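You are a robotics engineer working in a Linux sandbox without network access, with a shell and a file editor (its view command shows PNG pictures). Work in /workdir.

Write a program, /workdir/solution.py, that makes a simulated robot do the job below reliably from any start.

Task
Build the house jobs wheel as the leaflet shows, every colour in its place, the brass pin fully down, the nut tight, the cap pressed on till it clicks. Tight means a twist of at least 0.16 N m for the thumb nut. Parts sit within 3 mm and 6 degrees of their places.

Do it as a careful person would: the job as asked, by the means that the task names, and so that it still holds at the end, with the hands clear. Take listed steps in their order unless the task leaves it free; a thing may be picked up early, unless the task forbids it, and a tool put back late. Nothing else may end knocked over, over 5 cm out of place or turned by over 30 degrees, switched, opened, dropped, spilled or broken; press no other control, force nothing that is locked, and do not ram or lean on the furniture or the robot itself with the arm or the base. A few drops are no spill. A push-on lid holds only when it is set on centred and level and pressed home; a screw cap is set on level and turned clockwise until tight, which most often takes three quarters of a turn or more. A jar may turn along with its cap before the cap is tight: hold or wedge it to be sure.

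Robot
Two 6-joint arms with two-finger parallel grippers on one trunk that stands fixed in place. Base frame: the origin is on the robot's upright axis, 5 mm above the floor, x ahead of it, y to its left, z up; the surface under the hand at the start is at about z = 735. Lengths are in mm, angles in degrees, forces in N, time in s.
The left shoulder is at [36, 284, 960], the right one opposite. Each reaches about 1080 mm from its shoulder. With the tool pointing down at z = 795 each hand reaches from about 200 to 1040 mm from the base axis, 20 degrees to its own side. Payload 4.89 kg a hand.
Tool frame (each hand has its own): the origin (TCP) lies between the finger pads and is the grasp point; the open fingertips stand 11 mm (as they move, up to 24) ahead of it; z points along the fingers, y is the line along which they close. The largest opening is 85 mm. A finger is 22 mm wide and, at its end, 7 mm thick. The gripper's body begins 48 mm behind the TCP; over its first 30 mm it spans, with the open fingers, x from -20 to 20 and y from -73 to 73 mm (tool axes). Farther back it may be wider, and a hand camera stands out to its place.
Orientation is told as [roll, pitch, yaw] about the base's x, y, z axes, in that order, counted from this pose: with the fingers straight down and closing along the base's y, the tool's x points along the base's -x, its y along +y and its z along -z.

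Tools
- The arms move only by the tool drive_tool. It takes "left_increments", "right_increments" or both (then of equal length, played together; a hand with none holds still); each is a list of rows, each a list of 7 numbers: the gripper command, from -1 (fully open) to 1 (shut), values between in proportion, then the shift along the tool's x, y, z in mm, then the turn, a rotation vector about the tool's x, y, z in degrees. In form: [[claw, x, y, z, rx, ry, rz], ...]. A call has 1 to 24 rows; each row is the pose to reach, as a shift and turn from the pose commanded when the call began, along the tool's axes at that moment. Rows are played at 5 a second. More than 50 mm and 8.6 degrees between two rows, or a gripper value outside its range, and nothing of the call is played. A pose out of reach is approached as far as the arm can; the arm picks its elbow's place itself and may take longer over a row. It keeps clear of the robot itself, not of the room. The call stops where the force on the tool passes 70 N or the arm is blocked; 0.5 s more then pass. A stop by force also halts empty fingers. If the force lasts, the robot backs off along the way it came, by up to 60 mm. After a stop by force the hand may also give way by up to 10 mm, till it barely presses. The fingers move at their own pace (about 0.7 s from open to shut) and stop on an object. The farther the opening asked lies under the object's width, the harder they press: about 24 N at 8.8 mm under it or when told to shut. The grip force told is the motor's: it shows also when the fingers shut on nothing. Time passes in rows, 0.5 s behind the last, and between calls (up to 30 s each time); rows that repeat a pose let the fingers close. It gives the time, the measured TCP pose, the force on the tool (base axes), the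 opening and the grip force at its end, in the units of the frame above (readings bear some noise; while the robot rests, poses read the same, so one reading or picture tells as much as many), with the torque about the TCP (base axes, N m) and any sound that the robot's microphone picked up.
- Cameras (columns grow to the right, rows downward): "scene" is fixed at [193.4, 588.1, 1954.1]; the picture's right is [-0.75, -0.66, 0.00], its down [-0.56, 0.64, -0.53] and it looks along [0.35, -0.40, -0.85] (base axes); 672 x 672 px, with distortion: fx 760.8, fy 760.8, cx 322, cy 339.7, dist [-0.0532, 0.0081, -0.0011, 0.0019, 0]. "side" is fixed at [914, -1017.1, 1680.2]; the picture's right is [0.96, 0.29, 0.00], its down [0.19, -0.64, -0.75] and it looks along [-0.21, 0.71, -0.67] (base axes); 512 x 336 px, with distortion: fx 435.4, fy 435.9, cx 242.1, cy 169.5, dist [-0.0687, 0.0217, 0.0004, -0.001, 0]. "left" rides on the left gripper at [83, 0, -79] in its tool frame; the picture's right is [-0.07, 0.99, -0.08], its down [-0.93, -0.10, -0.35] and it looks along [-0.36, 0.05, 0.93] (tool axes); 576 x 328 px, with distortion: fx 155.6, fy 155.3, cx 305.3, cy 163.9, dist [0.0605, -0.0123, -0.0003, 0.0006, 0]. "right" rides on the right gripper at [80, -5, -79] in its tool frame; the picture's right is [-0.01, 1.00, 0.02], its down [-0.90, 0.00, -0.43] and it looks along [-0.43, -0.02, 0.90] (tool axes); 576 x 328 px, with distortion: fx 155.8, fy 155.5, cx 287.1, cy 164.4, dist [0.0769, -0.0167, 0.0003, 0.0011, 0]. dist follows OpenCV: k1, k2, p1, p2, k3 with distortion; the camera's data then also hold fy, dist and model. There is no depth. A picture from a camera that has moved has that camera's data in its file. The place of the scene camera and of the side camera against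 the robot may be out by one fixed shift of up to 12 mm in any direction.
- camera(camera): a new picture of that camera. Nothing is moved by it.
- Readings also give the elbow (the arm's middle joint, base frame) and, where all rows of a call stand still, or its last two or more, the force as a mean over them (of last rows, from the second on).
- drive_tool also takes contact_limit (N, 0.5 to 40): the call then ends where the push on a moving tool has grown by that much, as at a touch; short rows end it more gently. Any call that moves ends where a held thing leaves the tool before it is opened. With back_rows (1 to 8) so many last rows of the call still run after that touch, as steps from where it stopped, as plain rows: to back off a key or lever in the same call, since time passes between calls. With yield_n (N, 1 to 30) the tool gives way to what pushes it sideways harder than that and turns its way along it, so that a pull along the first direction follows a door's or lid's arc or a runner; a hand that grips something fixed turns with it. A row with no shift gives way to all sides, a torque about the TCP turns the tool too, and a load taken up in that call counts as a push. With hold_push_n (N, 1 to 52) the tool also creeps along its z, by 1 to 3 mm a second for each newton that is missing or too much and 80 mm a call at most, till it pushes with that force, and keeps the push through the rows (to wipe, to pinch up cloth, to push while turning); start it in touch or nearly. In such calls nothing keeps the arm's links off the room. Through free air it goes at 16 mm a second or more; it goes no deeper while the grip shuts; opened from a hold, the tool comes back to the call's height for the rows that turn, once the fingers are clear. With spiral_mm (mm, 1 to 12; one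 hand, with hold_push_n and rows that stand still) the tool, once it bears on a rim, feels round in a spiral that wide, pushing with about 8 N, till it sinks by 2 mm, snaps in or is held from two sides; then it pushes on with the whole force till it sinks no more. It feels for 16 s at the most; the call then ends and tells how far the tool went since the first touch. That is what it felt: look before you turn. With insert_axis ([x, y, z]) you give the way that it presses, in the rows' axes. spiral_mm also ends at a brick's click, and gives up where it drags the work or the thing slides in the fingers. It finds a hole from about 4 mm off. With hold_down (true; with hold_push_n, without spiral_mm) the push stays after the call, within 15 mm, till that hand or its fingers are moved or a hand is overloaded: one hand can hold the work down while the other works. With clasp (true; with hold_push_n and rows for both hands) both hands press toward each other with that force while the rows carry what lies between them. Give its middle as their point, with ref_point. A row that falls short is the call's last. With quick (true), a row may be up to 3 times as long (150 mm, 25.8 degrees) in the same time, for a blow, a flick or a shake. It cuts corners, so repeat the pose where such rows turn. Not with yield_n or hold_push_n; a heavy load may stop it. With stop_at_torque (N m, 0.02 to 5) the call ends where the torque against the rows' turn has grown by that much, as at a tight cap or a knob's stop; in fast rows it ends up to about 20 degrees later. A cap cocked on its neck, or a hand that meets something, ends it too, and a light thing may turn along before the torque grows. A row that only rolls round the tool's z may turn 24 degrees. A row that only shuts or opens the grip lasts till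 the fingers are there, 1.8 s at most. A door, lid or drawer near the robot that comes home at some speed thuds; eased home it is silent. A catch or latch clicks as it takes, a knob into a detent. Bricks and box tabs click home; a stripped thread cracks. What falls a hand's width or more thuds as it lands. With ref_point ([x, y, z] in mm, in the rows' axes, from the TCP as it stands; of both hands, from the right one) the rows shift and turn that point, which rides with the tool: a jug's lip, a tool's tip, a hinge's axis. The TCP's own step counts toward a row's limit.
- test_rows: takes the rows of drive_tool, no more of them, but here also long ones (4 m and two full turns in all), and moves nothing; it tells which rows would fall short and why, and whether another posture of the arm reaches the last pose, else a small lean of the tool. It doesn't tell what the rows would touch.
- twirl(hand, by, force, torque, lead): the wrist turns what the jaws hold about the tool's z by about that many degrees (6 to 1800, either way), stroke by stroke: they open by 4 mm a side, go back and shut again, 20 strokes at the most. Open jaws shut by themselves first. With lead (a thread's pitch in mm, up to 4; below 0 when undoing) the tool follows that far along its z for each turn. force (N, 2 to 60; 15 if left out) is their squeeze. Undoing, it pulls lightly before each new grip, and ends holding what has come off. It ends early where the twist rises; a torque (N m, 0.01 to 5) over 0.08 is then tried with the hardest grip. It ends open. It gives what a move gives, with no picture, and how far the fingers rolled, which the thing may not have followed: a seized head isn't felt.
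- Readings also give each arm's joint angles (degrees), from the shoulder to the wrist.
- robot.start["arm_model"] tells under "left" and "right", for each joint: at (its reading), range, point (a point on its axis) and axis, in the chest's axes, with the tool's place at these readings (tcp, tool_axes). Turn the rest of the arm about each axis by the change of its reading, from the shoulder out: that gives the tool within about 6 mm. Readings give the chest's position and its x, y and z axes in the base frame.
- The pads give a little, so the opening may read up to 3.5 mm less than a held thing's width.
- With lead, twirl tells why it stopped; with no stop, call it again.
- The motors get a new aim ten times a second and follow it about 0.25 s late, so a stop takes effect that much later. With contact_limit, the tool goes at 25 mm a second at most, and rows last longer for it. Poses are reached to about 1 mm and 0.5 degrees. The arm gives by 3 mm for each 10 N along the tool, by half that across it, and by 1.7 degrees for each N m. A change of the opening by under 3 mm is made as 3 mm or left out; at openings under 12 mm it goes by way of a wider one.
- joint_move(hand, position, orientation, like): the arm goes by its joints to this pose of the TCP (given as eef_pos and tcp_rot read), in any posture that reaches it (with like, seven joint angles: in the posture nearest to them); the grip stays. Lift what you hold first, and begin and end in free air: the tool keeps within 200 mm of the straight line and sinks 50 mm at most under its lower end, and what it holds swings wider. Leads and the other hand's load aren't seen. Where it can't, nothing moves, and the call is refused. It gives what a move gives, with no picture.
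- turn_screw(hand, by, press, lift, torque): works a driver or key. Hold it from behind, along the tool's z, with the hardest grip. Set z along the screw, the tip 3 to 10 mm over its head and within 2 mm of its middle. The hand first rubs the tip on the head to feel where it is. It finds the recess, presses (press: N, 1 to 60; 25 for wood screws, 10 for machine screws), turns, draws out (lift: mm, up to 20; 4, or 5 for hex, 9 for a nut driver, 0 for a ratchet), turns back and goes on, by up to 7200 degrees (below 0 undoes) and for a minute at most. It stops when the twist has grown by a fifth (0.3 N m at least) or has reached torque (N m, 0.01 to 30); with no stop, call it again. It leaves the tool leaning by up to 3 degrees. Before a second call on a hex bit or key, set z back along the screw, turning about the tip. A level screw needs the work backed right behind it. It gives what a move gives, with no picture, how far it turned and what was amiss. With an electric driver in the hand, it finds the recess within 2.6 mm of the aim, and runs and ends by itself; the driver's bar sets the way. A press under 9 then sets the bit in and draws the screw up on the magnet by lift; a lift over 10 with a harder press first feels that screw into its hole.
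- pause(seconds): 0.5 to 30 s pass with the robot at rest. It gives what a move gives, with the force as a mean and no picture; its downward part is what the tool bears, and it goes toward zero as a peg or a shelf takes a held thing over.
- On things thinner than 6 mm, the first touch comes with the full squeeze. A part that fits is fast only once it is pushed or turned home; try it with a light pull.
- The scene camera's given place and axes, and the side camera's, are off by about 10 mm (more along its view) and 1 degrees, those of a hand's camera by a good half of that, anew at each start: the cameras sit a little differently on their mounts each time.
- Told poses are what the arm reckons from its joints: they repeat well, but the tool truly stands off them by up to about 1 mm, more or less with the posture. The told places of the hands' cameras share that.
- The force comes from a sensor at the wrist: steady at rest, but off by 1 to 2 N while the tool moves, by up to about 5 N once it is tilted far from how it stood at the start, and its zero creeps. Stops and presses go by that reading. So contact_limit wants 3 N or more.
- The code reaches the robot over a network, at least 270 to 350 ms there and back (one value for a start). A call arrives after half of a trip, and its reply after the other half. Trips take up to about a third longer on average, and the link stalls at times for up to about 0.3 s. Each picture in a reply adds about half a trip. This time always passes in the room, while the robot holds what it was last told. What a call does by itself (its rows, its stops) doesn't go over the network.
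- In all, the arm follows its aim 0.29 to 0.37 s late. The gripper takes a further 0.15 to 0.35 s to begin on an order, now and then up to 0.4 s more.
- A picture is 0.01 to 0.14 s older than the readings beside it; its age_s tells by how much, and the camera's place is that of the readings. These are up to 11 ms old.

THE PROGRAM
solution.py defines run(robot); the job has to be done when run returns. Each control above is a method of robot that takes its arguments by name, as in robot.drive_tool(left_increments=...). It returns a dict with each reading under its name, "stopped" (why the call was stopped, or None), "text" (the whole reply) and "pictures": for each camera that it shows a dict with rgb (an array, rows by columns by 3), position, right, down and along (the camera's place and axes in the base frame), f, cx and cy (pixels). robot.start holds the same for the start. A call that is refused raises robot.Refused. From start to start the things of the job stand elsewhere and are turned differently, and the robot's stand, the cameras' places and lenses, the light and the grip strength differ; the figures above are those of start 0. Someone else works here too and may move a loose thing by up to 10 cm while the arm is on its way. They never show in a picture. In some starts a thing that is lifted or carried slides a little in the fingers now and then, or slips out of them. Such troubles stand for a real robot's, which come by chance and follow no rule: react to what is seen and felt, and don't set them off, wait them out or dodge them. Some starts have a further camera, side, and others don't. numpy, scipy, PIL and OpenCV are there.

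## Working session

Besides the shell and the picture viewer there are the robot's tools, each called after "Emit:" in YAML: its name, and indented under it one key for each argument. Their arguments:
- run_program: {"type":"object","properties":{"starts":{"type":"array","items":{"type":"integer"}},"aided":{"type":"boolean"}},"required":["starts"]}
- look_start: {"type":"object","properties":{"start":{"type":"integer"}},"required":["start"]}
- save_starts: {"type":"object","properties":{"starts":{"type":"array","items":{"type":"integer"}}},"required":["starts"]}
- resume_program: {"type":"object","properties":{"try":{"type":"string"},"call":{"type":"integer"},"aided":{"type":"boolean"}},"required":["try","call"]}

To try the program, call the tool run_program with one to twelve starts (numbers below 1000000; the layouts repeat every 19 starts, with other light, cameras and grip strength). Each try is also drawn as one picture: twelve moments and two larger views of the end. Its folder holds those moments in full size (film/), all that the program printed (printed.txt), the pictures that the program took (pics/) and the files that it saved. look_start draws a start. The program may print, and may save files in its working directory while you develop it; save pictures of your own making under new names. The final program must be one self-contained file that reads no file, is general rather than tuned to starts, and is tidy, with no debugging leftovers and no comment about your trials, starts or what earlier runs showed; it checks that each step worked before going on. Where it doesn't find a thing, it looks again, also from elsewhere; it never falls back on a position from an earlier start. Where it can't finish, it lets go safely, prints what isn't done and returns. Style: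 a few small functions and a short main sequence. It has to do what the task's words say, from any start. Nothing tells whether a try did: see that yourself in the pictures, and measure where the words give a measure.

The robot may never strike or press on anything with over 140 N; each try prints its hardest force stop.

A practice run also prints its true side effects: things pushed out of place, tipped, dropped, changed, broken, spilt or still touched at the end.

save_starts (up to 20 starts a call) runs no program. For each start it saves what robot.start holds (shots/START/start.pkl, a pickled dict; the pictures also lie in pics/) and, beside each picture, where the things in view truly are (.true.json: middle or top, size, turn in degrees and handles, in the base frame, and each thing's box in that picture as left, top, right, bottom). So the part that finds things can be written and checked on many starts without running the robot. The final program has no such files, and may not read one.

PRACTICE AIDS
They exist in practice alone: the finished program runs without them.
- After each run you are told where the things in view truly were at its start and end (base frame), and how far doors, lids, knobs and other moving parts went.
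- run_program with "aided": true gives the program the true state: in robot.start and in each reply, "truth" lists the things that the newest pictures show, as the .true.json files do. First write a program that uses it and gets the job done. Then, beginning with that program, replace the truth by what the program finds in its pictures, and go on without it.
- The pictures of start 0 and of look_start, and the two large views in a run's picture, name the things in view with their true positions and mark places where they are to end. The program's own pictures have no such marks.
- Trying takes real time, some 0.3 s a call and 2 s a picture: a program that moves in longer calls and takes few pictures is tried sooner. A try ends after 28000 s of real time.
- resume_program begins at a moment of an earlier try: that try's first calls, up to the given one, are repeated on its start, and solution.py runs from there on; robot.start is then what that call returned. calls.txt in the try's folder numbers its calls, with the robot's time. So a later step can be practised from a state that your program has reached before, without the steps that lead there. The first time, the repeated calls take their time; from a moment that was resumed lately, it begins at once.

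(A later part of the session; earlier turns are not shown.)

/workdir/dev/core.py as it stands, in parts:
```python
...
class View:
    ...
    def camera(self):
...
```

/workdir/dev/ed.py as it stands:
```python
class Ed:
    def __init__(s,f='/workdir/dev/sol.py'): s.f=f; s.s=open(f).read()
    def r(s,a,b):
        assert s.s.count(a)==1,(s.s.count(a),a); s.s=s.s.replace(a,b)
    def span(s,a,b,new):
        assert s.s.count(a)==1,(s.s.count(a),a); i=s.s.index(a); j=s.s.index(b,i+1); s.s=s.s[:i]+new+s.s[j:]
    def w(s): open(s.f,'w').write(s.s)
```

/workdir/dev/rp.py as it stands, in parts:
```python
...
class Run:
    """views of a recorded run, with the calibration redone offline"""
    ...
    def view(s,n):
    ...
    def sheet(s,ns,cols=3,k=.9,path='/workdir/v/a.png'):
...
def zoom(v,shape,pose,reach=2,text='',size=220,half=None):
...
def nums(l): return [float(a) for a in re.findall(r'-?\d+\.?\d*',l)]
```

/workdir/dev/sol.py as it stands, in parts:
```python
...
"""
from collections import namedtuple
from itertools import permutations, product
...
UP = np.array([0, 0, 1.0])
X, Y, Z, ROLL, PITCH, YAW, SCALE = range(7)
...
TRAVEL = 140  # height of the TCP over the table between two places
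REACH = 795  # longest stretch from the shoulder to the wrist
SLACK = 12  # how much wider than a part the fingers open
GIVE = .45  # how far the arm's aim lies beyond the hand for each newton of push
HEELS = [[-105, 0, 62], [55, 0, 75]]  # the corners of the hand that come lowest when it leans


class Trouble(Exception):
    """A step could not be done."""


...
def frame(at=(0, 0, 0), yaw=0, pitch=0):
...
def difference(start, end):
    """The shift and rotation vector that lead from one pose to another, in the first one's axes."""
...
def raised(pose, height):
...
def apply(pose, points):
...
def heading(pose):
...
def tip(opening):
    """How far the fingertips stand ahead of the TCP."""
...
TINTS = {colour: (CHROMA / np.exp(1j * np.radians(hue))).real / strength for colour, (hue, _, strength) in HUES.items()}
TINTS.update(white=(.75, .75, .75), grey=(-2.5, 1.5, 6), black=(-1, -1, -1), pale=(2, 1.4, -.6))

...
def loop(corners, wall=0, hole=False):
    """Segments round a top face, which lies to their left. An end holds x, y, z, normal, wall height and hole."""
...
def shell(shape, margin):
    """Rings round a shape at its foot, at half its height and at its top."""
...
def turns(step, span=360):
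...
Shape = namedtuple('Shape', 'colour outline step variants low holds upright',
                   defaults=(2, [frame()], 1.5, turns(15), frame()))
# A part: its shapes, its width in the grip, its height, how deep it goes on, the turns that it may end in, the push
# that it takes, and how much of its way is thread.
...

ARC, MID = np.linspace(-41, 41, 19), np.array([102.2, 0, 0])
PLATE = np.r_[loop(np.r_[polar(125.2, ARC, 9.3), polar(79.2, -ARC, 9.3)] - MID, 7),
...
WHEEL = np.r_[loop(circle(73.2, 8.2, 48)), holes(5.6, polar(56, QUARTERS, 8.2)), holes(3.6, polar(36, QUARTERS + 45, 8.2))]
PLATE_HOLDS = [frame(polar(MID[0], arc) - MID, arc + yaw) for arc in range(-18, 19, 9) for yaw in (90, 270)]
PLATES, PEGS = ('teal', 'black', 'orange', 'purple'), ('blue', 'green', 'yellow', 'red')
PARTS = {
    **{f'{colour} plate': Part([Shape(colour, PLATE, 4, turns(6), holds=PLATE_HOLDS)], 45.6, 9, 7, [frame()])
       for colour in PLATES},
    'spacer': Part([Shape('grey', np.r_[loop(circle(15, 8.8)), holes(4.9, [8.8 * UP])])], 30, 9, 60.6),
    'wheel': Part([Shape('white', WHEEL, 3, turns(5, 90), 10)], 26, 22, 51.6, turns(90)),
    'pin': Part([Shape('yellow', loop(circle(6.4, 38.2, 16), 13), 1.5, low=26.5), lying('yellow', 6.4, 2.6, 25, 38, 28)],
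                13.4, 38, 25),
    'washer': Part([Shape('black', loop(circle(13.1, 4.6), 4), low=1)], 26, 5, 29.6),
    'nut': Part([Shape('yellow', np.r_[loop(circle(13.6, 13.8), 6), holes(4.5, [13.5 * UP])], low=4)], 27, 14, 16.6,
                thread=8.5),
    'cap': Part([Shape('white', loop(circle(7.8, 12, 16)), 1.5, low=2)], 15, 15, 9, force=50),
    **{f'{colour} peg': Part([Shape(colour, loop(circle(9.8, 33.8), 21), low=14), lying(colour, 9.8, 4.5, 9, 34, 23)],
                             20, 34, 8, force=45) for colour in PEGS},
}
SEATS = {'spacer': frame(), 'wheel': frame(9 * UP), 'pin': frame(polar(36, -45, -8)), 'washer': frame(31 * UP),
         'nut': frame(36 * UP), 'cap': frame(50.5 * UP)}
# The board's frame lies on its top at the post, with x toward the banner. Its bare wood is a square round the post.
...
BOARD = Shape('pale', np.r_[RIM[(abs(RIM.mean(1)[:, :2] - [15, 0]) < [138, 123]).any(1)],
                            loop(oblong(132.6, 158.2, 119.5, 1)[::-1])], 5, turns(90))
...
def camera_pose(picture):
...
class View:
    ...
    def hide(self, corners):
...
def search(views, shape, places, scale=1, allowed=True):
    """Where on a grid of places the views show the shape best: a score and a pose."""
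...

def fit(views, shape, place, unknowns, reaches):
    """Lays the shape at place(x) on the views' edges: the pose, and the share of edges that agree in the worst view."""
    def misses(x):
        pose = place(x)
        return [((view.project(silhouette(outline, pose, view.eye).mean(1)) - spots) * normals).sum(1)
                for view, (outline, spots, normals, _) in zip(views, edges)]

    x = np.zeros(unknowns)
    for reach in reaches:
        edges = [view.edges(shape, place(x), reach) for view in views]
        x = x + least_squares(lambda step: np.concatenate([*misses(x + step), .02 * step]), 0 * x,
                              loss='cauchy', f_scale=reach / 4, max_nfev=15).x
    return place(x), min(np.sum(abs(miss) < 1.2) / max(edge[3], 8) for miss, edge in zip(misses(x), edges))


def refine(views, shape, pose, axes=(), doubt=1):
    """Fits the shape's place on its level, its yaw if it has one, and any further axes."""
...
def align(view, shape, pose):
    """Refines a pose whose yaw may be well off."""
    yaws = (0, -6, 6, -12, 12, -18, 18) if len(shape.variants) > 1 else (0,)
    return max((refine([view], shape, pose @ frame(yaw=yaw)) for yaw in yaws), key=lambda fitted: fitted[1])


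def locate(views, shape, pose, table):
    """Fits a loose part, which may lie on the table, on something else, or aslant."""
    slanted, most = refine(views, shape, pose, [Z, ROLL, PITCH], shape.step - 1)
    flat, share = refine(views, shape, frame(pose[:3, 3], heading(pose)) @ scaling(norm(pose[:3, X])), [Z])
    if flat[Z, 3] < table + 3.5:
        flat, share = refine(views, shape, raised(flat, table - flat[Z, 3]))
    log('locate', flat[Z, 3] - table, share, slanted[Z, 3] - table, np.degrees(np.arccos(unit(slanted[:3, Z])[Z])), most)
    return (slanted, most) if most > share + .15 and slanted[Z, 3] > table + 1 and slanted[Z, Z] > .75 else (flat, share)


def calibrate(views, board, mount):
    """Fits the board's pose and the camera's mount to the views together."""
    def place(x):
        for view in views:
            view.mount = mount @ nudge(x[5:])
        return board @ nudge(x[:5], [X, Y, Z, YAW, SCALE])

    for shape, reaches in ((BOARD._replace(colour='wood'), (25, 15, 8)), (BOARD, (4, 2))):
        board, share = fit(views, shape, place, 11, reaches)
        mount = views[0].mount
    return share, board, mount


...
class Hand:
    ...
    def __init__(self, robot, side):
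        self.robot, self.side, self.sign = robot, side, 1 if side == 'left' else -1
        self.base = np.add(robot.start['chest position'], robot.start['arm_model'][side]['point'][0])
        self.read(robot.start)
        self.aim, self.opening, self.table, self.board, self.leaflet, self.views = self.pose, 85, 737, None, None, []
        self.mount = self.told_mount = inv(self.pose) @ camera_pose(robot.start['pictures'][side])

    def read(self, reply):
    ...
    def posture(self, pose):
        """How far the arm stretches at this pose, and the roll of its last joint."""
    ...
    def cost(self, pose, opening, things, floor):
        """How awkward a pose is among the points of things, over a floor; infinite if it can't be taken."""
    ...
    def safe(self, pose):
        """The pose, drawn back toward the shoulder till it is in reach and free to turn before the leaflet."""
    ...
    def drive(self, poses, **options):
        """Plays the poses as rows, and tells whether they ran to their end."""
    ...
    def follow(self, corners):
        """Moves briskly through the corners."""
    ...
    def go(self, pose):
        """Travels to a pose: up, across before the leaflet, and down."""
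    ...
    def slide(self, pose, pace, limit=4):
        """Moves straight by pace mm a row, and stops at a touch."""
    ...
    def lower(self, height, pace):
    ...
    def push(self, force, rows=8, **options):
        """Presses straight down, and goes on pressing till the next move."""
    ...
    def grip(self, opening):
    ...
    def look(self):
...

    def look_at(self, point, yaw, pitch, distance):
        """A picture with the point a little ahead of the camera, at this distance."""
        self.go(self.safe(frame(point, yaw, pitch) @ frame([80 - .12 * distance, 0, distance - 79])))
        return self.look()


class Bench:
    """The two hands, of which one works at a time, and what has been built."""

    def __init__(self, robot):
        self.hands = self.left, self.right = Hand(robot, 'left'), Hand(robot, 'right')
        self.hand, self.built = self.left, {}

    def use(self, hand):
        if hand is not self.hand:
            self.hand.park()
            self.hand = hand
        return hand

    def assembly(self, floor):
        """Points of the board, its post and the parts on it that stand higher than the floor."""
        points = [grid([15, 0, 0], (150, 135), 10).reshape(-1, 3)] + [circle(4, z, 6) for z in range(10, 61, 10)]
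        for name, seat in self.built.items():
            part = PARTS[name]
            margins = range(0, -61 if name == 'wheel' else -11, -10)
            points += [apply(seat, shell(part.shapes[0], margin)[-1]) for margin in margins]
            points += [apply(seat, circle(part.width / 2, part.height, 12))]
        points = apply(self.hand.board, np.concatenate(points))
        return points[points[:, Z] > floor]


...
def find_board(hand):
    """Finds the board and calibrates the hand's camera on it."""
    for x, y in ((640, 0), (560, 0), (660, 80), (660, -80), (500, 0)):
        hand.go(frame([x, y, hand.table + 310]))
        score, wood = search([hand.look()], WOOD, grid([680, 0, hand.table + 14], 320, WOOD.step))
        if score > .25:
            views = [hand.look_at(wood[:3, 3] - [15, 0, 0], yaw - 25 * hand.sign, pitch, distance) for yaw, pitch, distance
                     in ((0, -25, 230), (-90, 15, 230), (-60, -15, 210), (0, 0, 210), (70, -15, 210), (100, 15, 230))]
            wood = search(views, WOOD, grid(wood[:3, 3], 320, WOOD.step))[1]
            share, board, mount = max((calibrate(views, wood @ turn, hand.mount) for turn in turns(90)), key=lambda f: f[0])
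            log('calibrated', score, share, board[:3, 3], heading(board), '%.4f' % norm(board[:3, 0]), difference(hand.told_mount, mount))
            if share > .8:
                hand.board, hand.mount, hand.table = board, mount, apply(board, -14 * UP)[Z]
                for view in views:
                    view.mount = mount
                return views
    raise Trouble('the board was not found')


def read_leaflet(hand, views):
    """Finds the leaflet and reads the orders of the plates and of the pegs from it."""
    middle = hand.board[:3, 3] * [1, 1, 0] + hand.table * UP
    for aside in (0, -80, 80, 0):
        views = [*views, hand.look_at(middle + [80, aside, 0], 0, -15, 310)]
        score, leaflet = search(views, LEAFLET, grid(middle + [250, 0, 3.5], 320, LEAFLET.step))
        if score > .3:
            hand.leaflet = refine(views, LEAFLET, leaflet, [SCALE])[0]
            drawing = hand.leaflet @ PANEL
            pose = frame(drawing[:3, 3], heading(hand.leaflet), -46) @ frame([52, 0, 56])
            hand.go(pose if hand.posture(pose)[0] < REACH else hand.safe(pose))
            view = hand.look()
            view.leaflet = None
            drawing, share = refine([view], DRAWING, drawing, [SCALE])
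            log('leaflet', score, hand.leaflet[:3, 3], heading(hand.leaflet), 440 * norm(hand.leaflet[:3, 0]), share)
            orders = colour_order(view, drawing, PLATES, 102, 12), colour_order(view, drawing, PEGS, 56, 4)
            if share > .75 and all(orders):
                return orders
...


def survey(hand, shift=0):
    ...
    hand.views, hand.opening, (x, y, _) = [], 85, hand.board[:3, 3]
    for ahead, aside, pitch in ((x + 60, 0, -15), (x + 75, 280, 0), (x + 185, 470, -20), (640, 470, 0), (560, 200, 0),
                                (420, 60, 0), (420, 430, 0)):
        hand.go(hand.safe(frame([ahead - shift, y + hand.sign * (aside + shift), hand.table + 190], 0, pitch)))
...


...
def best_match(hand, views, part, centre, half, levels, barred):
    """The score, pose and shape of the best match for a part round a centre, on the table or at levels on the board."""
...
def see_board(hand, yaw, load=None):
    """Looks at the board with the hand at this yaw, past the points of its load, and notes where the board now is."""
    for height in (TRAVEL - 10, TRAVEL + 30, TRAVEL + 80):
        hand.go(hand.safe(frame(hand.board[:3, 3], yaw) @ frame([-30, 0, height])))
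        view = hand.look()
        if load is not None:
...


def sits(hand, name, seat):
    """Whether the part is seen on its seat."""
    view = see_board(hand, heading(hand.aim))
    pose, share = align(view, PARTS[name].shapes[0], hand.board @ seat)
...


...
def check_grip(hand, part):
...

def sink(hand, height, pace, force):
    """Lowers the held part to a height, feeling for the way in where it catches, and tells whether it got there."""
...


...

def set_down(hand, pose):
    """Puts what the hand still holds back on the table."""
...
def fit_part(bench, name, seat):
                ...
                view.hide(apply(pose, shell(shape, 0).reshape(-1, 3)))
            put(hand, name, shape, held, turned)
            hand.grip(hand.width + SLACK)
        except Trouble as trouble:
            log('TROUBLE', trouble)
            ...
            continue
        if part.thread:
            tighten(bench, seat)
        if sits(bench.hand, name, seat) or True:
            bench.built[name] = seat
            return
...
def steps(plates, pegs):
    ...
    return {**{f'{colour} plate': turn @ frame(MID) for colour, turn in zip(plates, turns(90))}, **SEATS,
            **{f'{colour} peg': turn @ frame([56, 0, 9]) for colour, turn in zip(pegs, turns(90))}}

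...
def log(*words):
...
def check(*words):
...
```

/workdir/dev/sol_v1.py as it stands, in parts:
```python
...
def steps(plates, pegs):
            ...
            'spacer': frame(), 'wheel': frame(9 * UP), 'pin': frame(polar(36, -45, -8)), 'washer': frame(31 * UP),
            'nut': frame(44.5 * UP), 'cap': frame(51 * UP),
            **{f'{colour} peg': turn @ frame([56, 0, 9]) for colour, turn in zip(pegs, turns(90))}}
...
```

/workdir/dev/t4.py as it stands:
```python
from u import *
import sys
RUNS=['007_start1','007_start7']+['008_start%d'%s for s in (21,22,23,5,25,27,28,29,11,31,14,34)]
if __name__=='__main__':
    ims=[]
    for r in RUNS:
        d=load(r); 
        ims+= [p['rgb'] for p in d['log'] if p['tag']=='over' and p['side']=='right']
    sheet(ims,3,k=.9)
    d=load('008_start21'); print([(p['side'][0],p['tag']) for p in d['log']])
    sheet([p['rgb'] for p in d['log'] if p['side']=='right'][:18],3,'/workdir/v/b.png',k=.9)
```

```bash
cd /workdir/dev && cat t14.py; grep -h "calibrated\|leaflet" ../runs/013_*/log.txt | cut -c1-160; ls ../shots | tr '\n' ' '
```

```text
import sol,time,pickle,sys
from sol import *
from u import load,sheet
from t4 import RUNS
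np.set_printoptions(precision=2,suppress=True,linewidth=170)
sol.log=print
def handpose(r,side):
    T=frame(r[side+'_eef_pos']); T[:3,:3]=Rotation.from_euler('xyz',r[side+'_tcp_rot'],degrees=True).as_matrix(); return T
def views(d,side,tag=None,mount=None,z=737,leaf=None):
    told=inv(handpose(d['start'],side))@camera_pose(d['start']['pictures'][side])
    return [View(p,camera_pose(p)@inv(told),told if mount is None else mount,85,z,leaf) for p in d['log'] if p['side']==side and (tag is None or p['tag'] in tag)]

if __name__=='__main__':
  for r in RUNS:
    d=load(r); t=time.time()
    s,B0=search(views(d,'right',['over']),WOOD,grid([680,0,751],320,8)); t1=time.time(); V=views(d,'right',['cal']); m=V[0].mount
    C=[calibrate(V,B0@t,m) for t in turns(90)]; q,B,mount=max(C,key=lambda c:c[0]); k=norm(B[:3,0]); z=B[2,3]-14*k; t2=time.time()
    V=views(d,'right',['cal','leafover'],mount,z)
    s2,L0=search(V,LEAFLET,grid([B[0,3]+250,B[1,3],z+3.5],320,5)); t3=time.time()
    L,ql=refine(V,LEAFLET,L0,[SCALE]); kl=norm(L[:3,0])
    print(r,'%.2f'%s,np.array([c[0] for c in C]),'| leaf %.2f'%(s2),ql,'t',np.diff([t,t1,t2,t3]))
    if d['leaf']:
        l=d['leaf'][0]; v=views(d,'right',['leaf'],mount,z)[0]; D,q=refine([v],DRAWING,L@PANEL,[SCALE]); print('   ',apply(L,[101,0,0])[:2]-l['centre'][:2],round(heading(L)-l['yaw']-90,1),round(440*kl-l['size'][0],1),q)
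        colour_order(v,D,PLATES,102,12),colour_order(v,D,PEGS,56,4)
  15    26 calibrated 0.66 1.00 [686.26  22.81 754.15] 169.39 1.0132 [ 3.21 -0.5  -0.69 -0.61  0.11  0.15]
  19    38 leaflet 0.63 [941.93  39.77 743.47] -0.79 446.25 0.99
  48    86 calibrated 0.68 0.97 [686.26  22.93 754.32] 169.33 1.0355 [-9.88  1.79 -7.01  0.32  0.39 -0.18]
  15    26 calibrated 0.56 0.95 [675.19  32.71 757.15] -16.58 1.0811 [  4.62  -7.86 -17.41  -0.4    0.6   -0.42]
  19    39 leaflet 0.52 [892.79  -1.37 745.52] -4.32 444.72 0.95
  48    87 calibrated 0.40 0.95 [675.32  32.13 756.76] -16.50 1.0628 [-0.25  4.71 15.87 -0.52  0.6  -0.19]
  15    25 calibrated 0.48 0.99 [545.04  -2.11 752.28] 2.44 1.0325 [-2.05 -4.36 -0.6  -0.06 -0.03  0.09]
  19    38 leaflet 0.39 [900.37 -72.78 741.32] -2.59 441.30 0.98
  48    83 calibrated 0.44 0.99 [545.15  -2.09 752.5 ] 2.54 1.0479 [ 4.51 -0.01 -2.14 -0.14 -0.03  0.05]
  15    25 calibrated 0.57 0.96 [676.59 119.21 742.9 ] 15.72 0.9903 [ -8.56  -2.43 -12.58  -0.11   0.11  -0.07]
  19    38 leaflet 0.70 [896.2  120.41 732.54] 2.40 417.22 1.00
  48    86 calibrated 0.72 1.00 [676.07 119.45 743.43] 15.62 0.9816 [ 0.39 -1.23  9.27 -0.43  0.23  0.  ]
  15    26 calibrated 0.50 1.00 [638.8   73.63 746.46] -4.60 1.0644 [ 3.95 -0.01  4.51  0.37  0.27 -0.1 ]
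  19    39 leaflet 0.62 [858.04  46.34 735.06] -0.57 412.02 0.98
  48    90 calibrated 0.68 0.96 [638.98  73.27 746.93] -4.37 1.0674 [-1.38  0.59 -7.53 -0.47  0.5  -0.12]
  15    27 calibrated 0.67 0.99 [641.46  -1.01 751.86] -13.06 0.9324 [-3.34 -4.27 17.8  -0.31 -1.    0.43]
  19    40 leaflet 0.64 [855.71 -22.38 742.31] 1.33 393.76 1.00
  48    89 calibrated 0.40 0.99 [643.59  -1.3  751.01] -12.81 0.9440 [-1.57  4.05 -3.89  0.12  0.16 -0.05]
  15    28 calibrated 0.41 0.97 [ 641.71 -114.01  754.88] -5.37 1.0751 [-3.71 -5.16  1.49  0.08  0.42 -0.13]
  19    40 leaflet 0.73 [ 844.47 -201.72  743.33] -0.28 392.50 1.00
  48    89 calibrated 0.40 0.98 [ 641.69 -112.97  755.08] -5.39 1.0768 [ 4.05  2.46  1.23 -0.05 -0.11 -0.35]
  15    26 calibrated 0.68 1.00 [792.41  54.68 756.39] -0.36 0.9625 [ 3.74 -0.43  7.3  -0.15 -1.21  0.3 ]
  19    37 leaflet 0.66 [1033.04   39.6   746.42] -2.68 430.74 1.00
  48    84 calibrated 0.33 0.97 [792.19  53.66 755.5 ] -0.77 0.9534 [ 6.64  2.81 -5.28 -0.22  0.11  0.76]
0 1 10 11 12 13 14 15 16 17 18 19 2 20 21 22 23 24 25 26 27 28 29 3 30 31 32 33 34 35 36 37 4 5 53 6 7 8 9 
```

```bash
cd /workdir/dev && cat > t26.py <<'E'
from rp import *
import sol
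ims=[]
W=PARTS['wheel'].shapes[0]
for name in ('013_start3','013_start6','013_start7','013_start15'):
    r=Run(name)
    ls=[l for l in r.log if re.search(r'\d wheel \d',l)]
    for l in ls[:5]:
        n=int(nums(l)[0]); v=r.view(n); b=refine([v],BOARD,v.h.board,doubt=2)[0]
        t=[t for t in v.truth if t['name']=='rota wheel']; tb=[t for t in v.truth if t['name']=='jobs board']
        print(name,l,t and (t[0]['centre'],t[0]['yaw']),tb and (tb[0]['yaw'],tb[0]['size']),heading(b),v.h.scale)
        ims.append(zoom(v,W,b@SEATS['wheel'],2,str(n),330,half=None))
sheet(ims,5,k=.9)
E
OMP_NUM_THREADS=1 python t26.py
```

```text
013_start3  189   371 wheel 1.00 [-0.2   0.11  0.17] ([677.0, 119.0, 764.0], -74.0) (-74.0, [267.0, 296.0, 74.0]) 15.75733606291961 0.9903
013_start3  320   665 wheel 0.95 [-0.56 -0.53  0.11] ([677.0, 119.0, 764.0], -74.0) (-74.0, [267.0, 296.0, 74.0]) 15.801441897761412 0.9903
013_start3  339   702 wheel 0.83 [-1.13 -1.15  0.88] ([676.0, 118.0, 764.0], -72.0) (-74.0, [267.0, 296.0, 74.0]) 15.76425453976936 0.9903
013_start3  358   738 wheel 0.86 [-0.8  -0.96 -0.99] ([677.0, 118.0, 764.0], -75.0) (-74.0, [267.0, 296.0, 74.0]) 15.803975814273926 0.9903
013_start3  377   774 wheel 0.75 [ 0.02 -0.7  -1.33] ([677.0, 119.0, 764.0], -74.0) (-74.0, [267.0, 296.0, 74.0]) 15.77838595621794 0.9903
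013_start6  216   430 wheel 0.99 [-0.49 -0.24 -0.06] ([642.0, -2.0, 770.0], 167.0) (-103.0, [254.0, 282.0, 70.0]) -13.06863381653958 0.9323999999999999
013_start6  225   461 wheel 0.99 [0.15 0.01 2.06] ([643.0, -2.0, 770.0], 169.0) (-103.0, [254.0, 282.0, 70.0]) -13.068442899150536 0.9323999999999999
013_start6  342   724 wheel 0.93 [-0.69 -0.11  1.08] ([642.0, -3.0, 770.0], 169.0) (-103.0, [254.0, 282.0, 70.0]) -13.082914282261592 0.9323999999999999
013_start6  362   764 wheel 0.94 [-0.93 -0.78  1.54] ([642.0, -4.0, 770.0], 169.0) (-103.0, [254.0, 282.0, 70.0]) -13.088825246867001 0.9323999999999999
013_start6  381   808 wheel 0.93 [-0.5  -1.13  0.18] ([642.0, -4.0, 770.0], 168.0) (-103.0, [254.0, 282.0, 70.0]) -13.135852021412248 0.9323999999999999
013_start7  202   410 wheel 1.00 [-0.21 -0.   -0.32] ([642.0, -114.0, 776.0], -95.0) (-95.0, [288.0, 320.0, 79.0]) -5.321817788090994 1.0751
013_start7  327   681 wheel 0.93 [-0.26 -0.52 -0.71] ([642.0, -114.0, 776.0], -96.0) (-95.0, [288.0, 320.0, 79.0]) -5.323802179715208 1.0751
013_start7  346   720 wheel 0.81 [-0.71 -0.67 -0.16] ([641.0, -114.0, 776.0], -95.0) (-95.0, [288.0, 320.0, 79.0]) -5.337444911893326 1.0751
013_start7  365   758 wheel 0.86 [-0.32 -0.84 -1.9 ] ([642.0, -114.0, 776.0], -97.0) (-95.0, [288.0, 320.0, 79.0]) -5.378102672502672 1.0751
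013_start7  384   796 wheel 0.74 [ 0.07 -0.67 -3.14] ([642.0, -114.0, 776.0], -98.0) (-95.0, [288.0, 320.0, 79.0]) -5.357890734419842 1.0751
013_start15  245   458 wheel 0.99 [ 0.06  0.18 -0.28] ([546.0, -2.0, 774.0], 3.0) (-87.0, [281.0, 312.0, 78.0]) 2.4504123360979895 1.0324999999999998
013_start15  371   728 wheel 0.91 [-0.23  0.24  1.14] ([546.0, -2.0, 774.0], 4.0) (-87.0, [281.0, 312.0, 78.0]) 2.403569330781907 1.0324999999999998
013_start15  399   793 wheel 1.00 [-0.77 -0.47  2.95] ([545.0, -2.0, 774.0], 6.0) (-87.0, [281.0, 312.0, 78.0]) 2.4175187825076225 1.0324999999999998
013_start15  418   832 wheel 0.82 [-0.42 -0.95  3.03] ([546.0, -3.0, 774.0], 6.0) (-87.0, [281.0, 312.0, 78.0]) 2.3913718383024745 1.0324999999999998
013_start15  437   867 wheel 0.77 [ 0.3  -0.59  2.91] ([547.0, -2.0, 774.0], 6.0) (-87.0, [281.0, 312.0, 78.0]) 2.3916139671336922 1.0324999999999998
```

View /workdir/v/a.png

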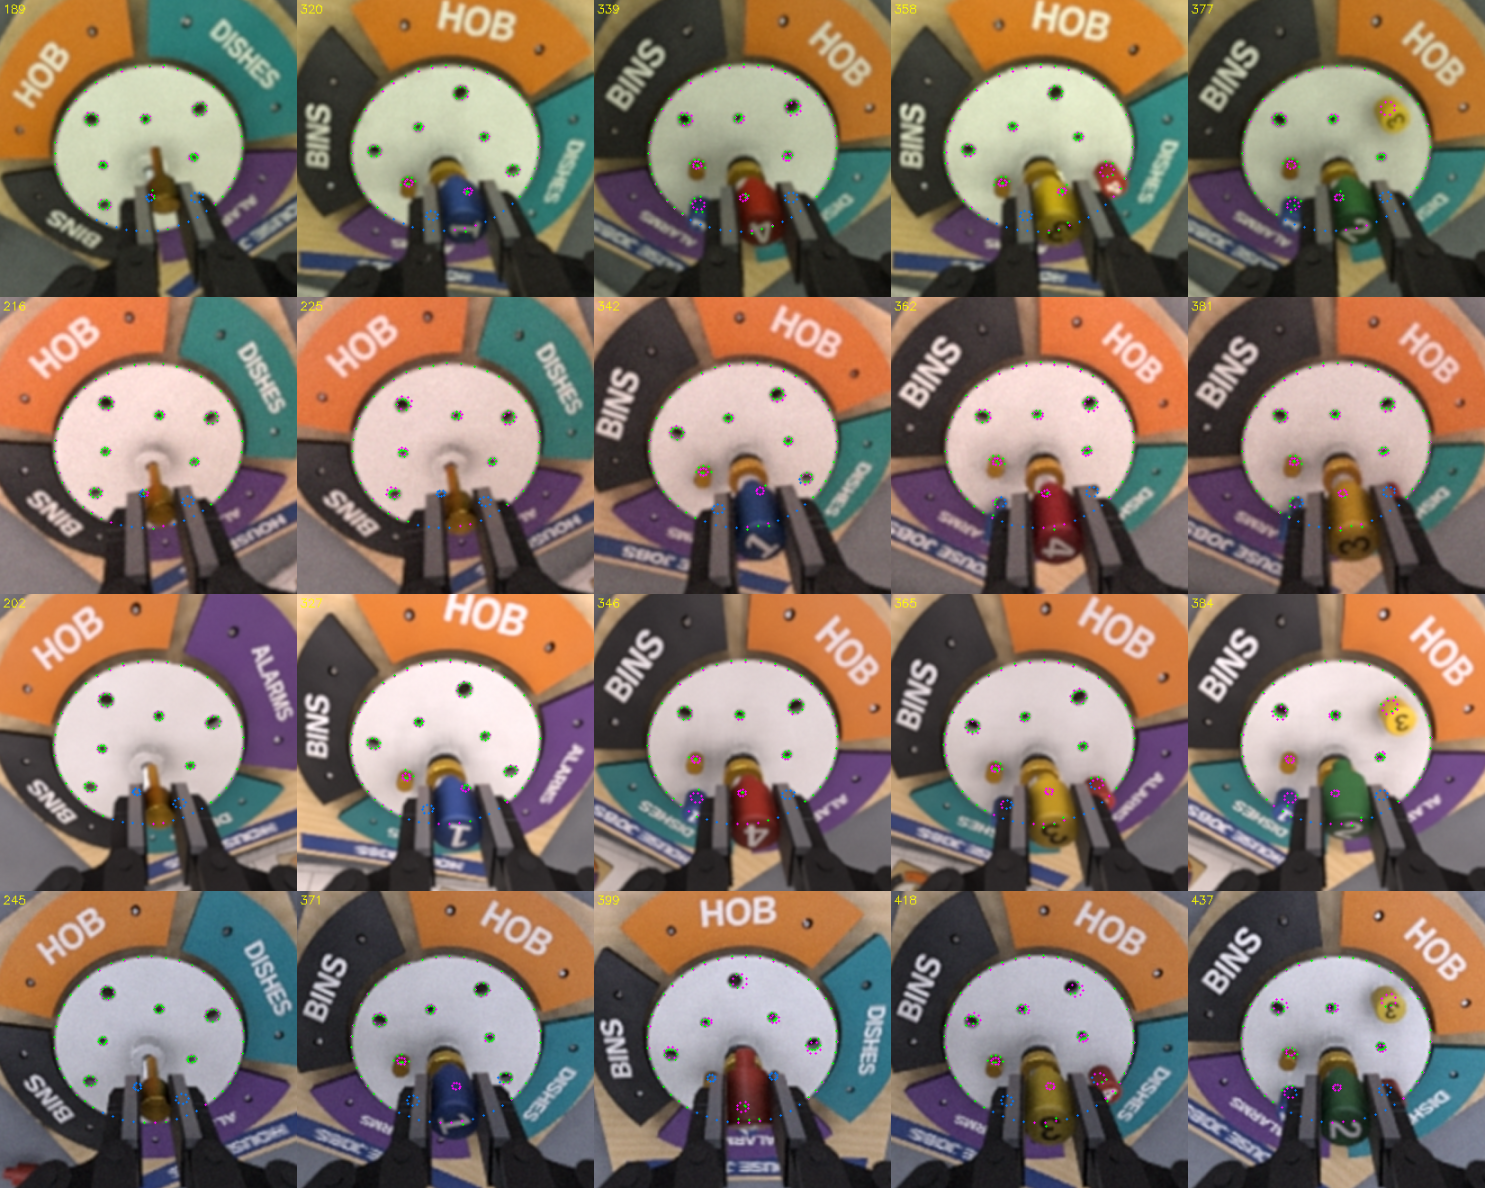

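```bash
cd /workdir/dev && cp sol.py sol_v2.py && cat > e6.py <<'E'
from ed import Ed
e=Ed()
e.r("TINTS.update(white=(.75, .75, .75), grey=(-2.5, 1.5, 6), black=(-1, -1, -1), pale=(2, 1.4, -.6))",
    "TINTS.update(white=(.75, .75, .75), grey=(-2.5, 1.5, 6), black=(-1, -1, -1), pale=(2, 1.4, -.6), yellow=(.5, .25, -1.1))")
e.span("# A part: its shapes","ARC, MID =",'''# A part: its shapes, its width in the grip, its height, how far it slips on, the turns that it may end in, the push
# that the fingertips then give it, and how much of its way is left to that push or to its thread.
Part = namedtuple('Part', 'shapes width height depth turns force rest', defaults=(turns(15), 0, 0))


def lying(colour, radius, stem_radius, stem, length, held_at):
    """The shape of a round part with a thinner stem that lies on its side."""
    side = np.array([[0, -stem_radius], [stem, -stem_radius], [stem, -radius], [length, -radius]]) - [held_at, 0]
    corners = np.c_[np.r_[side, side[::-1] * [1, -1]], np.full(8, radius)]
    outline = loop(np.linspace(corners, np.roll(corners, -1, 0), 3, endpoint=False, axis=1).reshape(-1, 3))
    radii = np.where(outline[..., X].mean(1, keepdims=True) < stem - held_at - .1, stem_radius, radius)
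    bulge = np.sqrt((radii ** 2 - outline[..., Y] ** 2).clip(0))
    outline[..., Z], outline[..., 5] = radius + bulge, 2 * bulge
    return Shape(colour, outline, 2, turns(12), holds=turns(180), upright=frame([-held_at, 0, radius], 0, 90))


''')
e.r("for arc in range(-18, 19, 9)","for arc in range(-32, 33, 8)")
e.r("13.4, 38, 25),","13.4, 38, 25, force=10),")
e.r("thread=8.5),","rest=8.5),")
e.r("1.5, low=2)], 15, 15, 9, force=50),","1.5, low=4)], 15, 15, 6.1, force=50, rest=3.5),")
e.r("lying(colour, 9.8, 4.5, 9, 34, 23)],\n                             20, 34, 8, force=45)","lying(colour, 9.8, 4.5, 12, 34, 23)],\n                             20, 34, 12, force=10)")
e.r("'cap': frame(50.5 * UP)","'cap': frame(51 * UP)")
e.r("frame([56, 0, 9])","frame([56, 0, 5])")
# fitting
e.r("def fit(views, shape, place, unknowns, reaches):","def fit(views, shape, place, unknowns, reaches, damping=.3):")
e.r(".02 * step","damping * step")
e.r("fit(views, shape, place, 11, reaches)","fit(views, shape, place, 11, reaches, .02)")
e.r("""    return max((refine([view], shape, pose @ frame(yaw=yaw)) for yaw in yaws), key=lambda fitted: fitted[1])
""","""    pose, _ = max((refine([view], shape, pose @ frame(yaw=yaw)) for yaw in yaws), key=lambda fitted: fitted[1])
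    return refine([view], shape, pose, doubt=0)
""")
e.r("if most > share + .15 and","if most > max(.7, share + .15) and")
# camera
e.r("""        self.mount = self.told_mount = inv(self.pose) @ camera_pose(robot.start['pictures'][side])
""","""        lens = robot.start['pictures'][side]
        self.mount = self.told_mount = inv(self.pose) @ camera_pose(lens)
        self.zoom, self.rear = max(1, lens['f'] / 175), np.arctan(lens['cy'] / lens['fy']) - np.arcsin(self.mount[X, Z])
""")
e.r("""        self.read(robot.start)
""","""        self.clicked = False
        self.read(robot.start)
""")
e.r("""degrees=True).as_matrix()

    @property
    def scale""","""degrees=True).as_matrix()
        for sound in re.findall(r'\\b(snap|click|pop)', reply.get('text', '').partition('heard')[2]):
            self.clicked = sound != 'pop'

    @property
    def scale""")
e.r("from collections import namedtuple","import re\nfrom collections import namedtuple")
e.span("    def look_at(self","class Bench",'''    def look_at(self, point, yaw, pitch, distance, aside=0):
        """A picture of a point from this direction and distance, with room to see what lies behind it."""
        lean = np.clip(30 - np.degrees(self.rear), 5, 25)
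        eye = frame(point, yaw, pitch) @ frame([0, aside, distance * self.zoom], 0, lean)
        self.go(self.safe(eye @ frame(-self.mount[:3, 3])))
        return self.look()


''')
e.r("""    def assembly(self, floor):""",'''    def use_over(self, seat):
        """Goes on with a hand that can stand upright over a seat."""
        def strain(hand):
            return max(REACH, hand.posture(frame(apply(hand.board @ seat, 80 * UP)))[0]) + (hand is not self.hand)

        return self.use(min(self.hands, key=strain))

    def assembly(self, floor):''')
e.span("            views = [hand.look_at(wood","            wood = search(views",'''            views = [hand.look_at(wood[:3, 3] - [15, 0, 0], yaw - 25 * hand.sign, *rest) for yaw, *rest in STATIONS]
''')
e.r("""

class Trouble""","""
# Yaw, pitch, distance and sideways shift of the views that calibrate a camera.
STATIONS = ((0, -32, 230), (-90, 8, 230), (-60, -22, 210), (25, -10, 180, -110), (25, -10, 180, 110), (0, -10, 330),
            (70, -22, 210), (100, 8, 230))


class Trouble""")
e.r("when it leans\n\n# Yaw","when it leans\n# Yaw")
e.r("""        views = [*views, hand.look_at(middle + [80, aside, 0], 0, -15, 310)]
""","""        hand.go(hand.safe(frame(middle + [62, aside, 234], 0, -15)))
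        views = [*views, hand.look()]
""")
e.r("""                                (420, 60, 0), (420, 430, 0)):""","""                                (near, 60, 0), (near, 430, 0)):""")
e.r("""    for ahead, aside, pitch in ((x + 60""","""    near = min(420, 330 + 260 * np.tan(hand.rear))
    for ahead, aside, pitch in ((x + 60""")
e.r("""        hand.go(hand.safe(frame(hand.board[:3, 3], yaw) @ frame([-30, 0, height])))
""","""        back = np.clip(175 * hand.scale - (height + 85) * np.tan(hand.rear), 80, 155)
        hand.go(hand.safe(frame(hand.board[:3, 3], yaw) @ frame([80 - back, 0, height])))
""")
# handling
e.span("def sink(","def set_down",'''def sink(hand, height, pace):
    """Lowers the held part to a height, feeling for the way in where it catches, and tells whether it got there."""
    hand.lower(height, pace)
    if hand.pose[Z, 3] > height + 2.5:
        hand.push(8, 10)
    if hand.pose[Z, 3] > height + 2.5:
        hand.push(10, 2, spiral_mm=3)
    log('sink', hand.pose[Z, 3] - height)
    return hand.pose[Z, 3] < height + 3.5


def wheel_play(bench, view):
    """How the wheel stands shifted and turned on the board."""
    board = bench.hand.board
    for name, seat in bench.built.items():
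        if seat[Z, 3] + PARTS[name].height > 20 and name != 'wheel':
            view.hide(apply(board @ seat, shell(PARTS[name].shapes[0], 3).reshape(-1, 3)))
    wheel, share = align(view, PARTS['wheel'].shapes[0], board @ SEATS['wheel'])
    log('wheel', share, difference(board @ SEATS['wheel'], wheel)[[X, Y, YAW]])
    return inv(board) @ wheel @ inv(SEATS['wheel']) if share > .6 else frame()


def put(bench, name, shape, held, seat):
    """Carries the part to the board and slips it on to its seat."""
    hand, part = bench.hand, PARTS[name]
    seat, above = raised(seat, part.rest) @ inv(shape.upright), part.depth * hand.scale
    for _ in range(2):
        check_grip(hand, part)
        view = see_board(hand, heading(hand.board @ seat @ inv(held)), apply(held, shell(shape, 3).reshape(-1, 3)))
        play = wheel_play(bench, view) if name == 'pin' or 'peg' in name else frame()
        hand.go(raised(hand.board @ play @ seat @ inv(held), above + 8))
        view = hand.look()
        check_grip(hand, part)
        if len(part.shapes[0].variants) > 1:
            pose, share = align(view, shape, view.hand @ held)
            log('in hand', share, difference(view.hand @ held, pose)[[X, Y, YAW]], hand.width)
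            held = inv(view.hand) @ pose if share > .6 else held
        check('held', hand.pose @ held @ shape.upright)
        goal = hand.board @ play @ seat @ inv(held)
        hand.follow([raised(goal, above + 4)])
        if sink(hand, goal[Z, 3] + max(above - 8, 1), 2):
            if name == 'pin' and abs(heading(play)) > 1:
                hand.slide(frame((hand.board @ seat - hand.board @ play @ seat)[:3, 3]) @ hand.aim, 1.5)
            if hand.pose[Z, 3] < goal[Z, 3] + .5 or sink(hand, goal[Z, 3] - 1, 3.5 if above > 15 else 2):
                log('home', hand.pose[:3, 3] - goal[:3, 3])
                return hand.grip(hand.width + SLACK)
    raise Trouble(f'the {name} would not go on')


def press(bench, name, seat):
    """Presses a part home with the shut fingertips, and tells whether it is down and, if it is the cap, has clicked."""
    hand, part = bench.use_over(seat), PARTS[name]
    top = apply(hand.board @ seat, part.height * UP)
    things = bench.assembly(top[Z] - 3)
    pose = min((frame(top + tip(0) * UP, heading(hand.aim) + yaw) for yaw in range(0, 360, 30)),
               key=lambda option: hand.cost(option, 0, things, hand.table))
    hand.follow([raised(hand.aim, hand.table + TRAVEL - hand.aim[Z, 3])])
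    hand.grip(0)
    hand.go(raised(pose, part.rest + 8))
    hand.lower(pose[Z, 3] - 5, 2)
    if hand.reply['stopped']:
        hand.push(part.force, 12)
    log('pressed', hand.pose[Z, 3] - pose[Z, 3], hand.clicked)
    return -4 < hand.pose[Z, 3] - pose[Z, 3] < 2.5 and (name != 'cap' or any(each.clicked for each in bench.hands))


def tighten(bench, name, seat):
    """Runs the nut down the post, stroke by stroke, and tells whether it came tight."""
    hand, part = bench.use_over(seat), PARTS[name]
    width, lead = part.width * hand.scale, 1.25 * hand.scale
    hand.opening, yaw = width + SLACK, 161 - hand.posture(frame(hand.board[:3, 3]))[1]
    see_board(hand, yaw - 30)
    pose = frame(apply(hand.board @ seat, (part.rest + 3.5) * UP) + tip(width) * UP, yaw)
    hand.go(raised(pose, 25))
    hand.slide(pose, 4)
    for _ in range(12):
        hand.grip(0)
        check_grip(hand, part)
        for _ in range(2):
            stroke = [hand.aim @ frame(-lead * turn / 360 * UP, -turn) for turn in np.arange(1, 15) * 11.5]
            if not hand.drive(stroke, stop_at_torque=.25):
                break
        twist = abs(hand.reply[f'{hand.side}_torque'][Z])
        hand.grip(width + SLACK)
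        if twist > .2:
            log('tight', hand.pose[Z, 3] - pose[Z, 3], twist)
            return True
        hand.follow([frame(hand.aim[:3, 3], yaw)])
    return False


''')
e.r('''def sits(hand, name, seat):
    """Whether the part is seen on its seat."""
''','''def sits(bench, name, seat):
    """Whether the part is seen on its seat."""
    hand = bench.hand
''')
e.r("""            put(hand, name, shape, held, turned)
            hand.grip(hand.width + SLACK)
""","""            put(bench, name, shape, held, turned)
""")
e.r("""        if part.thread:
            tighten(bench, seat)
        if sits(bench.hand, name, seat) or True:
""","""        if (tighten if name == 'nut' else press if part.force else sits)(bench, name, seat):
""")
e.w()
E
python e6.py && python -m pyflakes sol.py; grep -h "stop_a\|tight" ../runs/013_*/log.txt | cut -c1-200; grep -h heard ../runs/01[0-3]*/log.txt | sed 's/.*heard/heard/' | sort | uniq -c; python - <<'E'
from rp import *
r=Run('013_start7')
print([c[2]['text'] for c in r.calls if 'heard' in c[2]['text']][0][-400:]); print('text' in r.start)
E
```

```text
 284   603     > r stop_a=0.25 [684.4, 20.5, 819.0] F [0.6, 0.0, 0.3] Tz -0.29 w 26.40 stopped in row 13: the torque grew by the amount asked
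 284   603 tight -7.37
 338   670     > r stop_a=0.25 [546.1, -1.9, 816.3] F [-0.1, -0.3, 0.7] Tz -0.30 w 26.70 stopped in row 13: the torque grew by the amount asked
 338   670 tight -9.08
 287   596     > r stop_a=0.25 [677.0, 118.6, 804.2] F [0.5, 0.4, -0.2] Tz -0.30 w 25.60 stopped in row 9: the torque grew by the amount asked
 287   596 tight -9.86
 309   663     > r stop_a=0.25 [641.9, -3.5, 814.7] F [-0.9, -0.7, 0.7] Tz -0.29 w 24.50 stopped in row 9: the torque grew by the amount asked
 309   663 tight -5.63
 294   618     > r stop_a=0.25 [642.1, -114.2, 821.1] F [-0.9, 0.7, 0.7] Tz -0.29 w 27.50 stopped in row 7: the torque grew by the amount asked
 294   618 tight -8.84
      1 heard: pop
      4 heard: snap
      2 heard: snap | stopped in row 2 (right hand): it sank and bears again, or is held from two sides; the commanded pose is now the measured one
      1 heard: thud | stopped in row 14 (left hand): the held thing left the tool; the commanded pose is now the measured one
      1 heard: thud | stopped in row 7: the held thing left the tool
      1 heard: thud | stopped in row 8 (right hand): the held thing left the tool; the commanded pose is now the measured one
orce: [-6.97, -4.34, 38.29]
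right_torque: [-0.06, 0.34, -0.08]
right_gripper_width: 15.7
right_grip_force: 34.2
right_joint angles: [15.9, 33.5, 0.0, 94.3, 128.0, 90.0, 6.3]
right_elbow: [284.1, -349.0, 1313.9]
right joints allow a turn about the tool's z of: [160.0, -180.0]
chest position: [-1.0, 0.3, 959.9]
chest axes: [[1.0, 0.0, 0.0013], [0.0, 1.0, -0.0001], [-0.0013, 0.0001, 1.0]]
heard: snap
True
python3.13: No module named pyflakes
```

```bash
cd /workdir/dev && cat > e7.py <<'E'
from ed import Ed
e=Ed()
e.r("""    hand.follow([raised(hand.aim, hand.table + TRAVEL - hand.aim[Z, 3])])
    hand.grip(0)
    hand.go(raised(pose, part.rest + 8))
""","""    hand.go(raised(pose, 60))
    hand.grip(0)
    hand.follow([raised(pose, part.rest + 8)])
""")
e.r("""        check_grip(hand, part)
        for _ in range(2):
            stroke""","""        if not holds(hand, part):
            break
        for _ in range(2):
            stroke""")
e.r("if twist > .2:","if twist > .22:")
e.r("""        hand.follow([frame(hand.aim[:3, 3], yaw)])
    return False""","""        hand.follow([frame(hand.aim[:3, 3], yaw)])
    hand.grip(width + SLACK)
    return False""")
e.r("""def check_grip(hand, part):
    if abs(hand.width + 1 - part.width * hand.scale) > 3:
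""","""def holds(hand, part):
    return abs(hand.width + 1 - part.width * hand.scale) < 3


def check_grip(hand, part):
    if not holds(hand, part):
""")
e.r("reply.get('text', '')","reply['text']")
e.w()
E
python e7.py; python - <<'E'
from rp import *
import json
r=Run('013_start7')
l=[l for l in r.log if 'seek teal' in l or 'seek purple' in l]
for x in l:
    n=int(nums(x)[0]); v=r.view(n); nm=x.split('seek ')[1].split(' ')[0]; part=PARTS[nm+' plate']; p=nums(x)[-5:-2]
    m=best_match(v.h,[v],part,np.array(p),60,(0,),[]); print(heading(m[1]),m[1][:3,3],[t for t in v.truth if 'plate' in t['name'] and norm(np.subtract(t['centre'],p))<30])
print(glob.glob('/workdir/shots/8/*')+glob.glob('/workdir/shots/8/pics/*'))
print(open(glob.glob('/workdir/shots/8/pics/*scene.true.json')[0]).read()[:600])
E
```

```text
168.0 [799.66 203.43 740.  ] [{'name': 'dishes plate', 'centre': [810.0, 200.0, 745.0], 'size': [175.0, 68.0, 10.0], 'yaw': 77.0, 'tilt': 0, 'foot_top_z': [740.0, 750.0]}]
-12.000000000000032 [713.59 127.57 740.  ] [{'name': 'alarms plate', 'centre': [703.0, 129.0, 745.0], 'size': [175.0, 68.0, 10.0], 'yaw': -101.0, 'tilt': 0, 'foot_top_z': [740.0, 750.0]}]
-12.000000000000032 [716.49 215.3  740.  ] [{'name': 'alarms plate', 'centre': [705.0, 215.0, 745.0], 'size': [175.0, 68.0, 10.0], 'yaw': -99.0, 'tilt': 0, 'foot_top_z': [740.0, 750.0]}]
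-12.000000000000032 [715.95 214.83 740.  ] [{'name': 'alarms plate', 'centre': [705.0, 215.0, 745.0], 'size': [175.0, 68.0, 10.0], 'yaw': -99.0, 'tilt': 0, 'foot_top_z': [740.0, 750.0]}]
['/workdir/shots/8/start.pkl', '/workdir/shots/8/pics', '/workdir/shots/8/pics/000_scene.png', '/workdir/shots/8/pics/000_left.json', '/workdir/shots/8/pics/000_left.png', '/workdir/shots/8/pics/000_side.true.json', '/workdir/shots/8/pics/000_scene.json', '/workdir/shots/8/pics/000_scene.true.json', '/workdir/shots/8/pics/000_right.true.json', '/workdir/shots/8/pics/000_right.png', '/workdir/shots/8/pics/000_left.true.json', '/workdir/shots/8/pics/000_side.json', '/workdir/shots/8/pics/000_right.json', '/workdir/shots/8/pics/000_side.png']
{"time_s": 0.0, "things": [{"name": "jobs board", "centre": [807.0, 54.0, 779.0], "size": [259.0, 288.0, 72.0], "yaw": -90.0, "tilt": 0, "foot_top_z": [743.0, 814.0], "box": [166, 295, 374, 418]}, {"name": "alarms plate", "centre": [992.0, 337.0, 747.0], "size": [158.0, 62.0, 9.0], "yaw": -91.0, "tilt": 0, "foot_top_z": [743.0, 752.0], "box": [63, 410, 130, 487]}, {"name": "bins plate", "centre": [899.0, 279.0, 747.0], "size": [158.0, 62.0, 9.0], "yaw": -76.0, "tilt": 0, "foot_top_z": [743.0, 752.0], "box": [145, 395, 195, 472]}, {"name": "hob plate", "centre": [742.0, 349.0, 747.0], "size": [
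```

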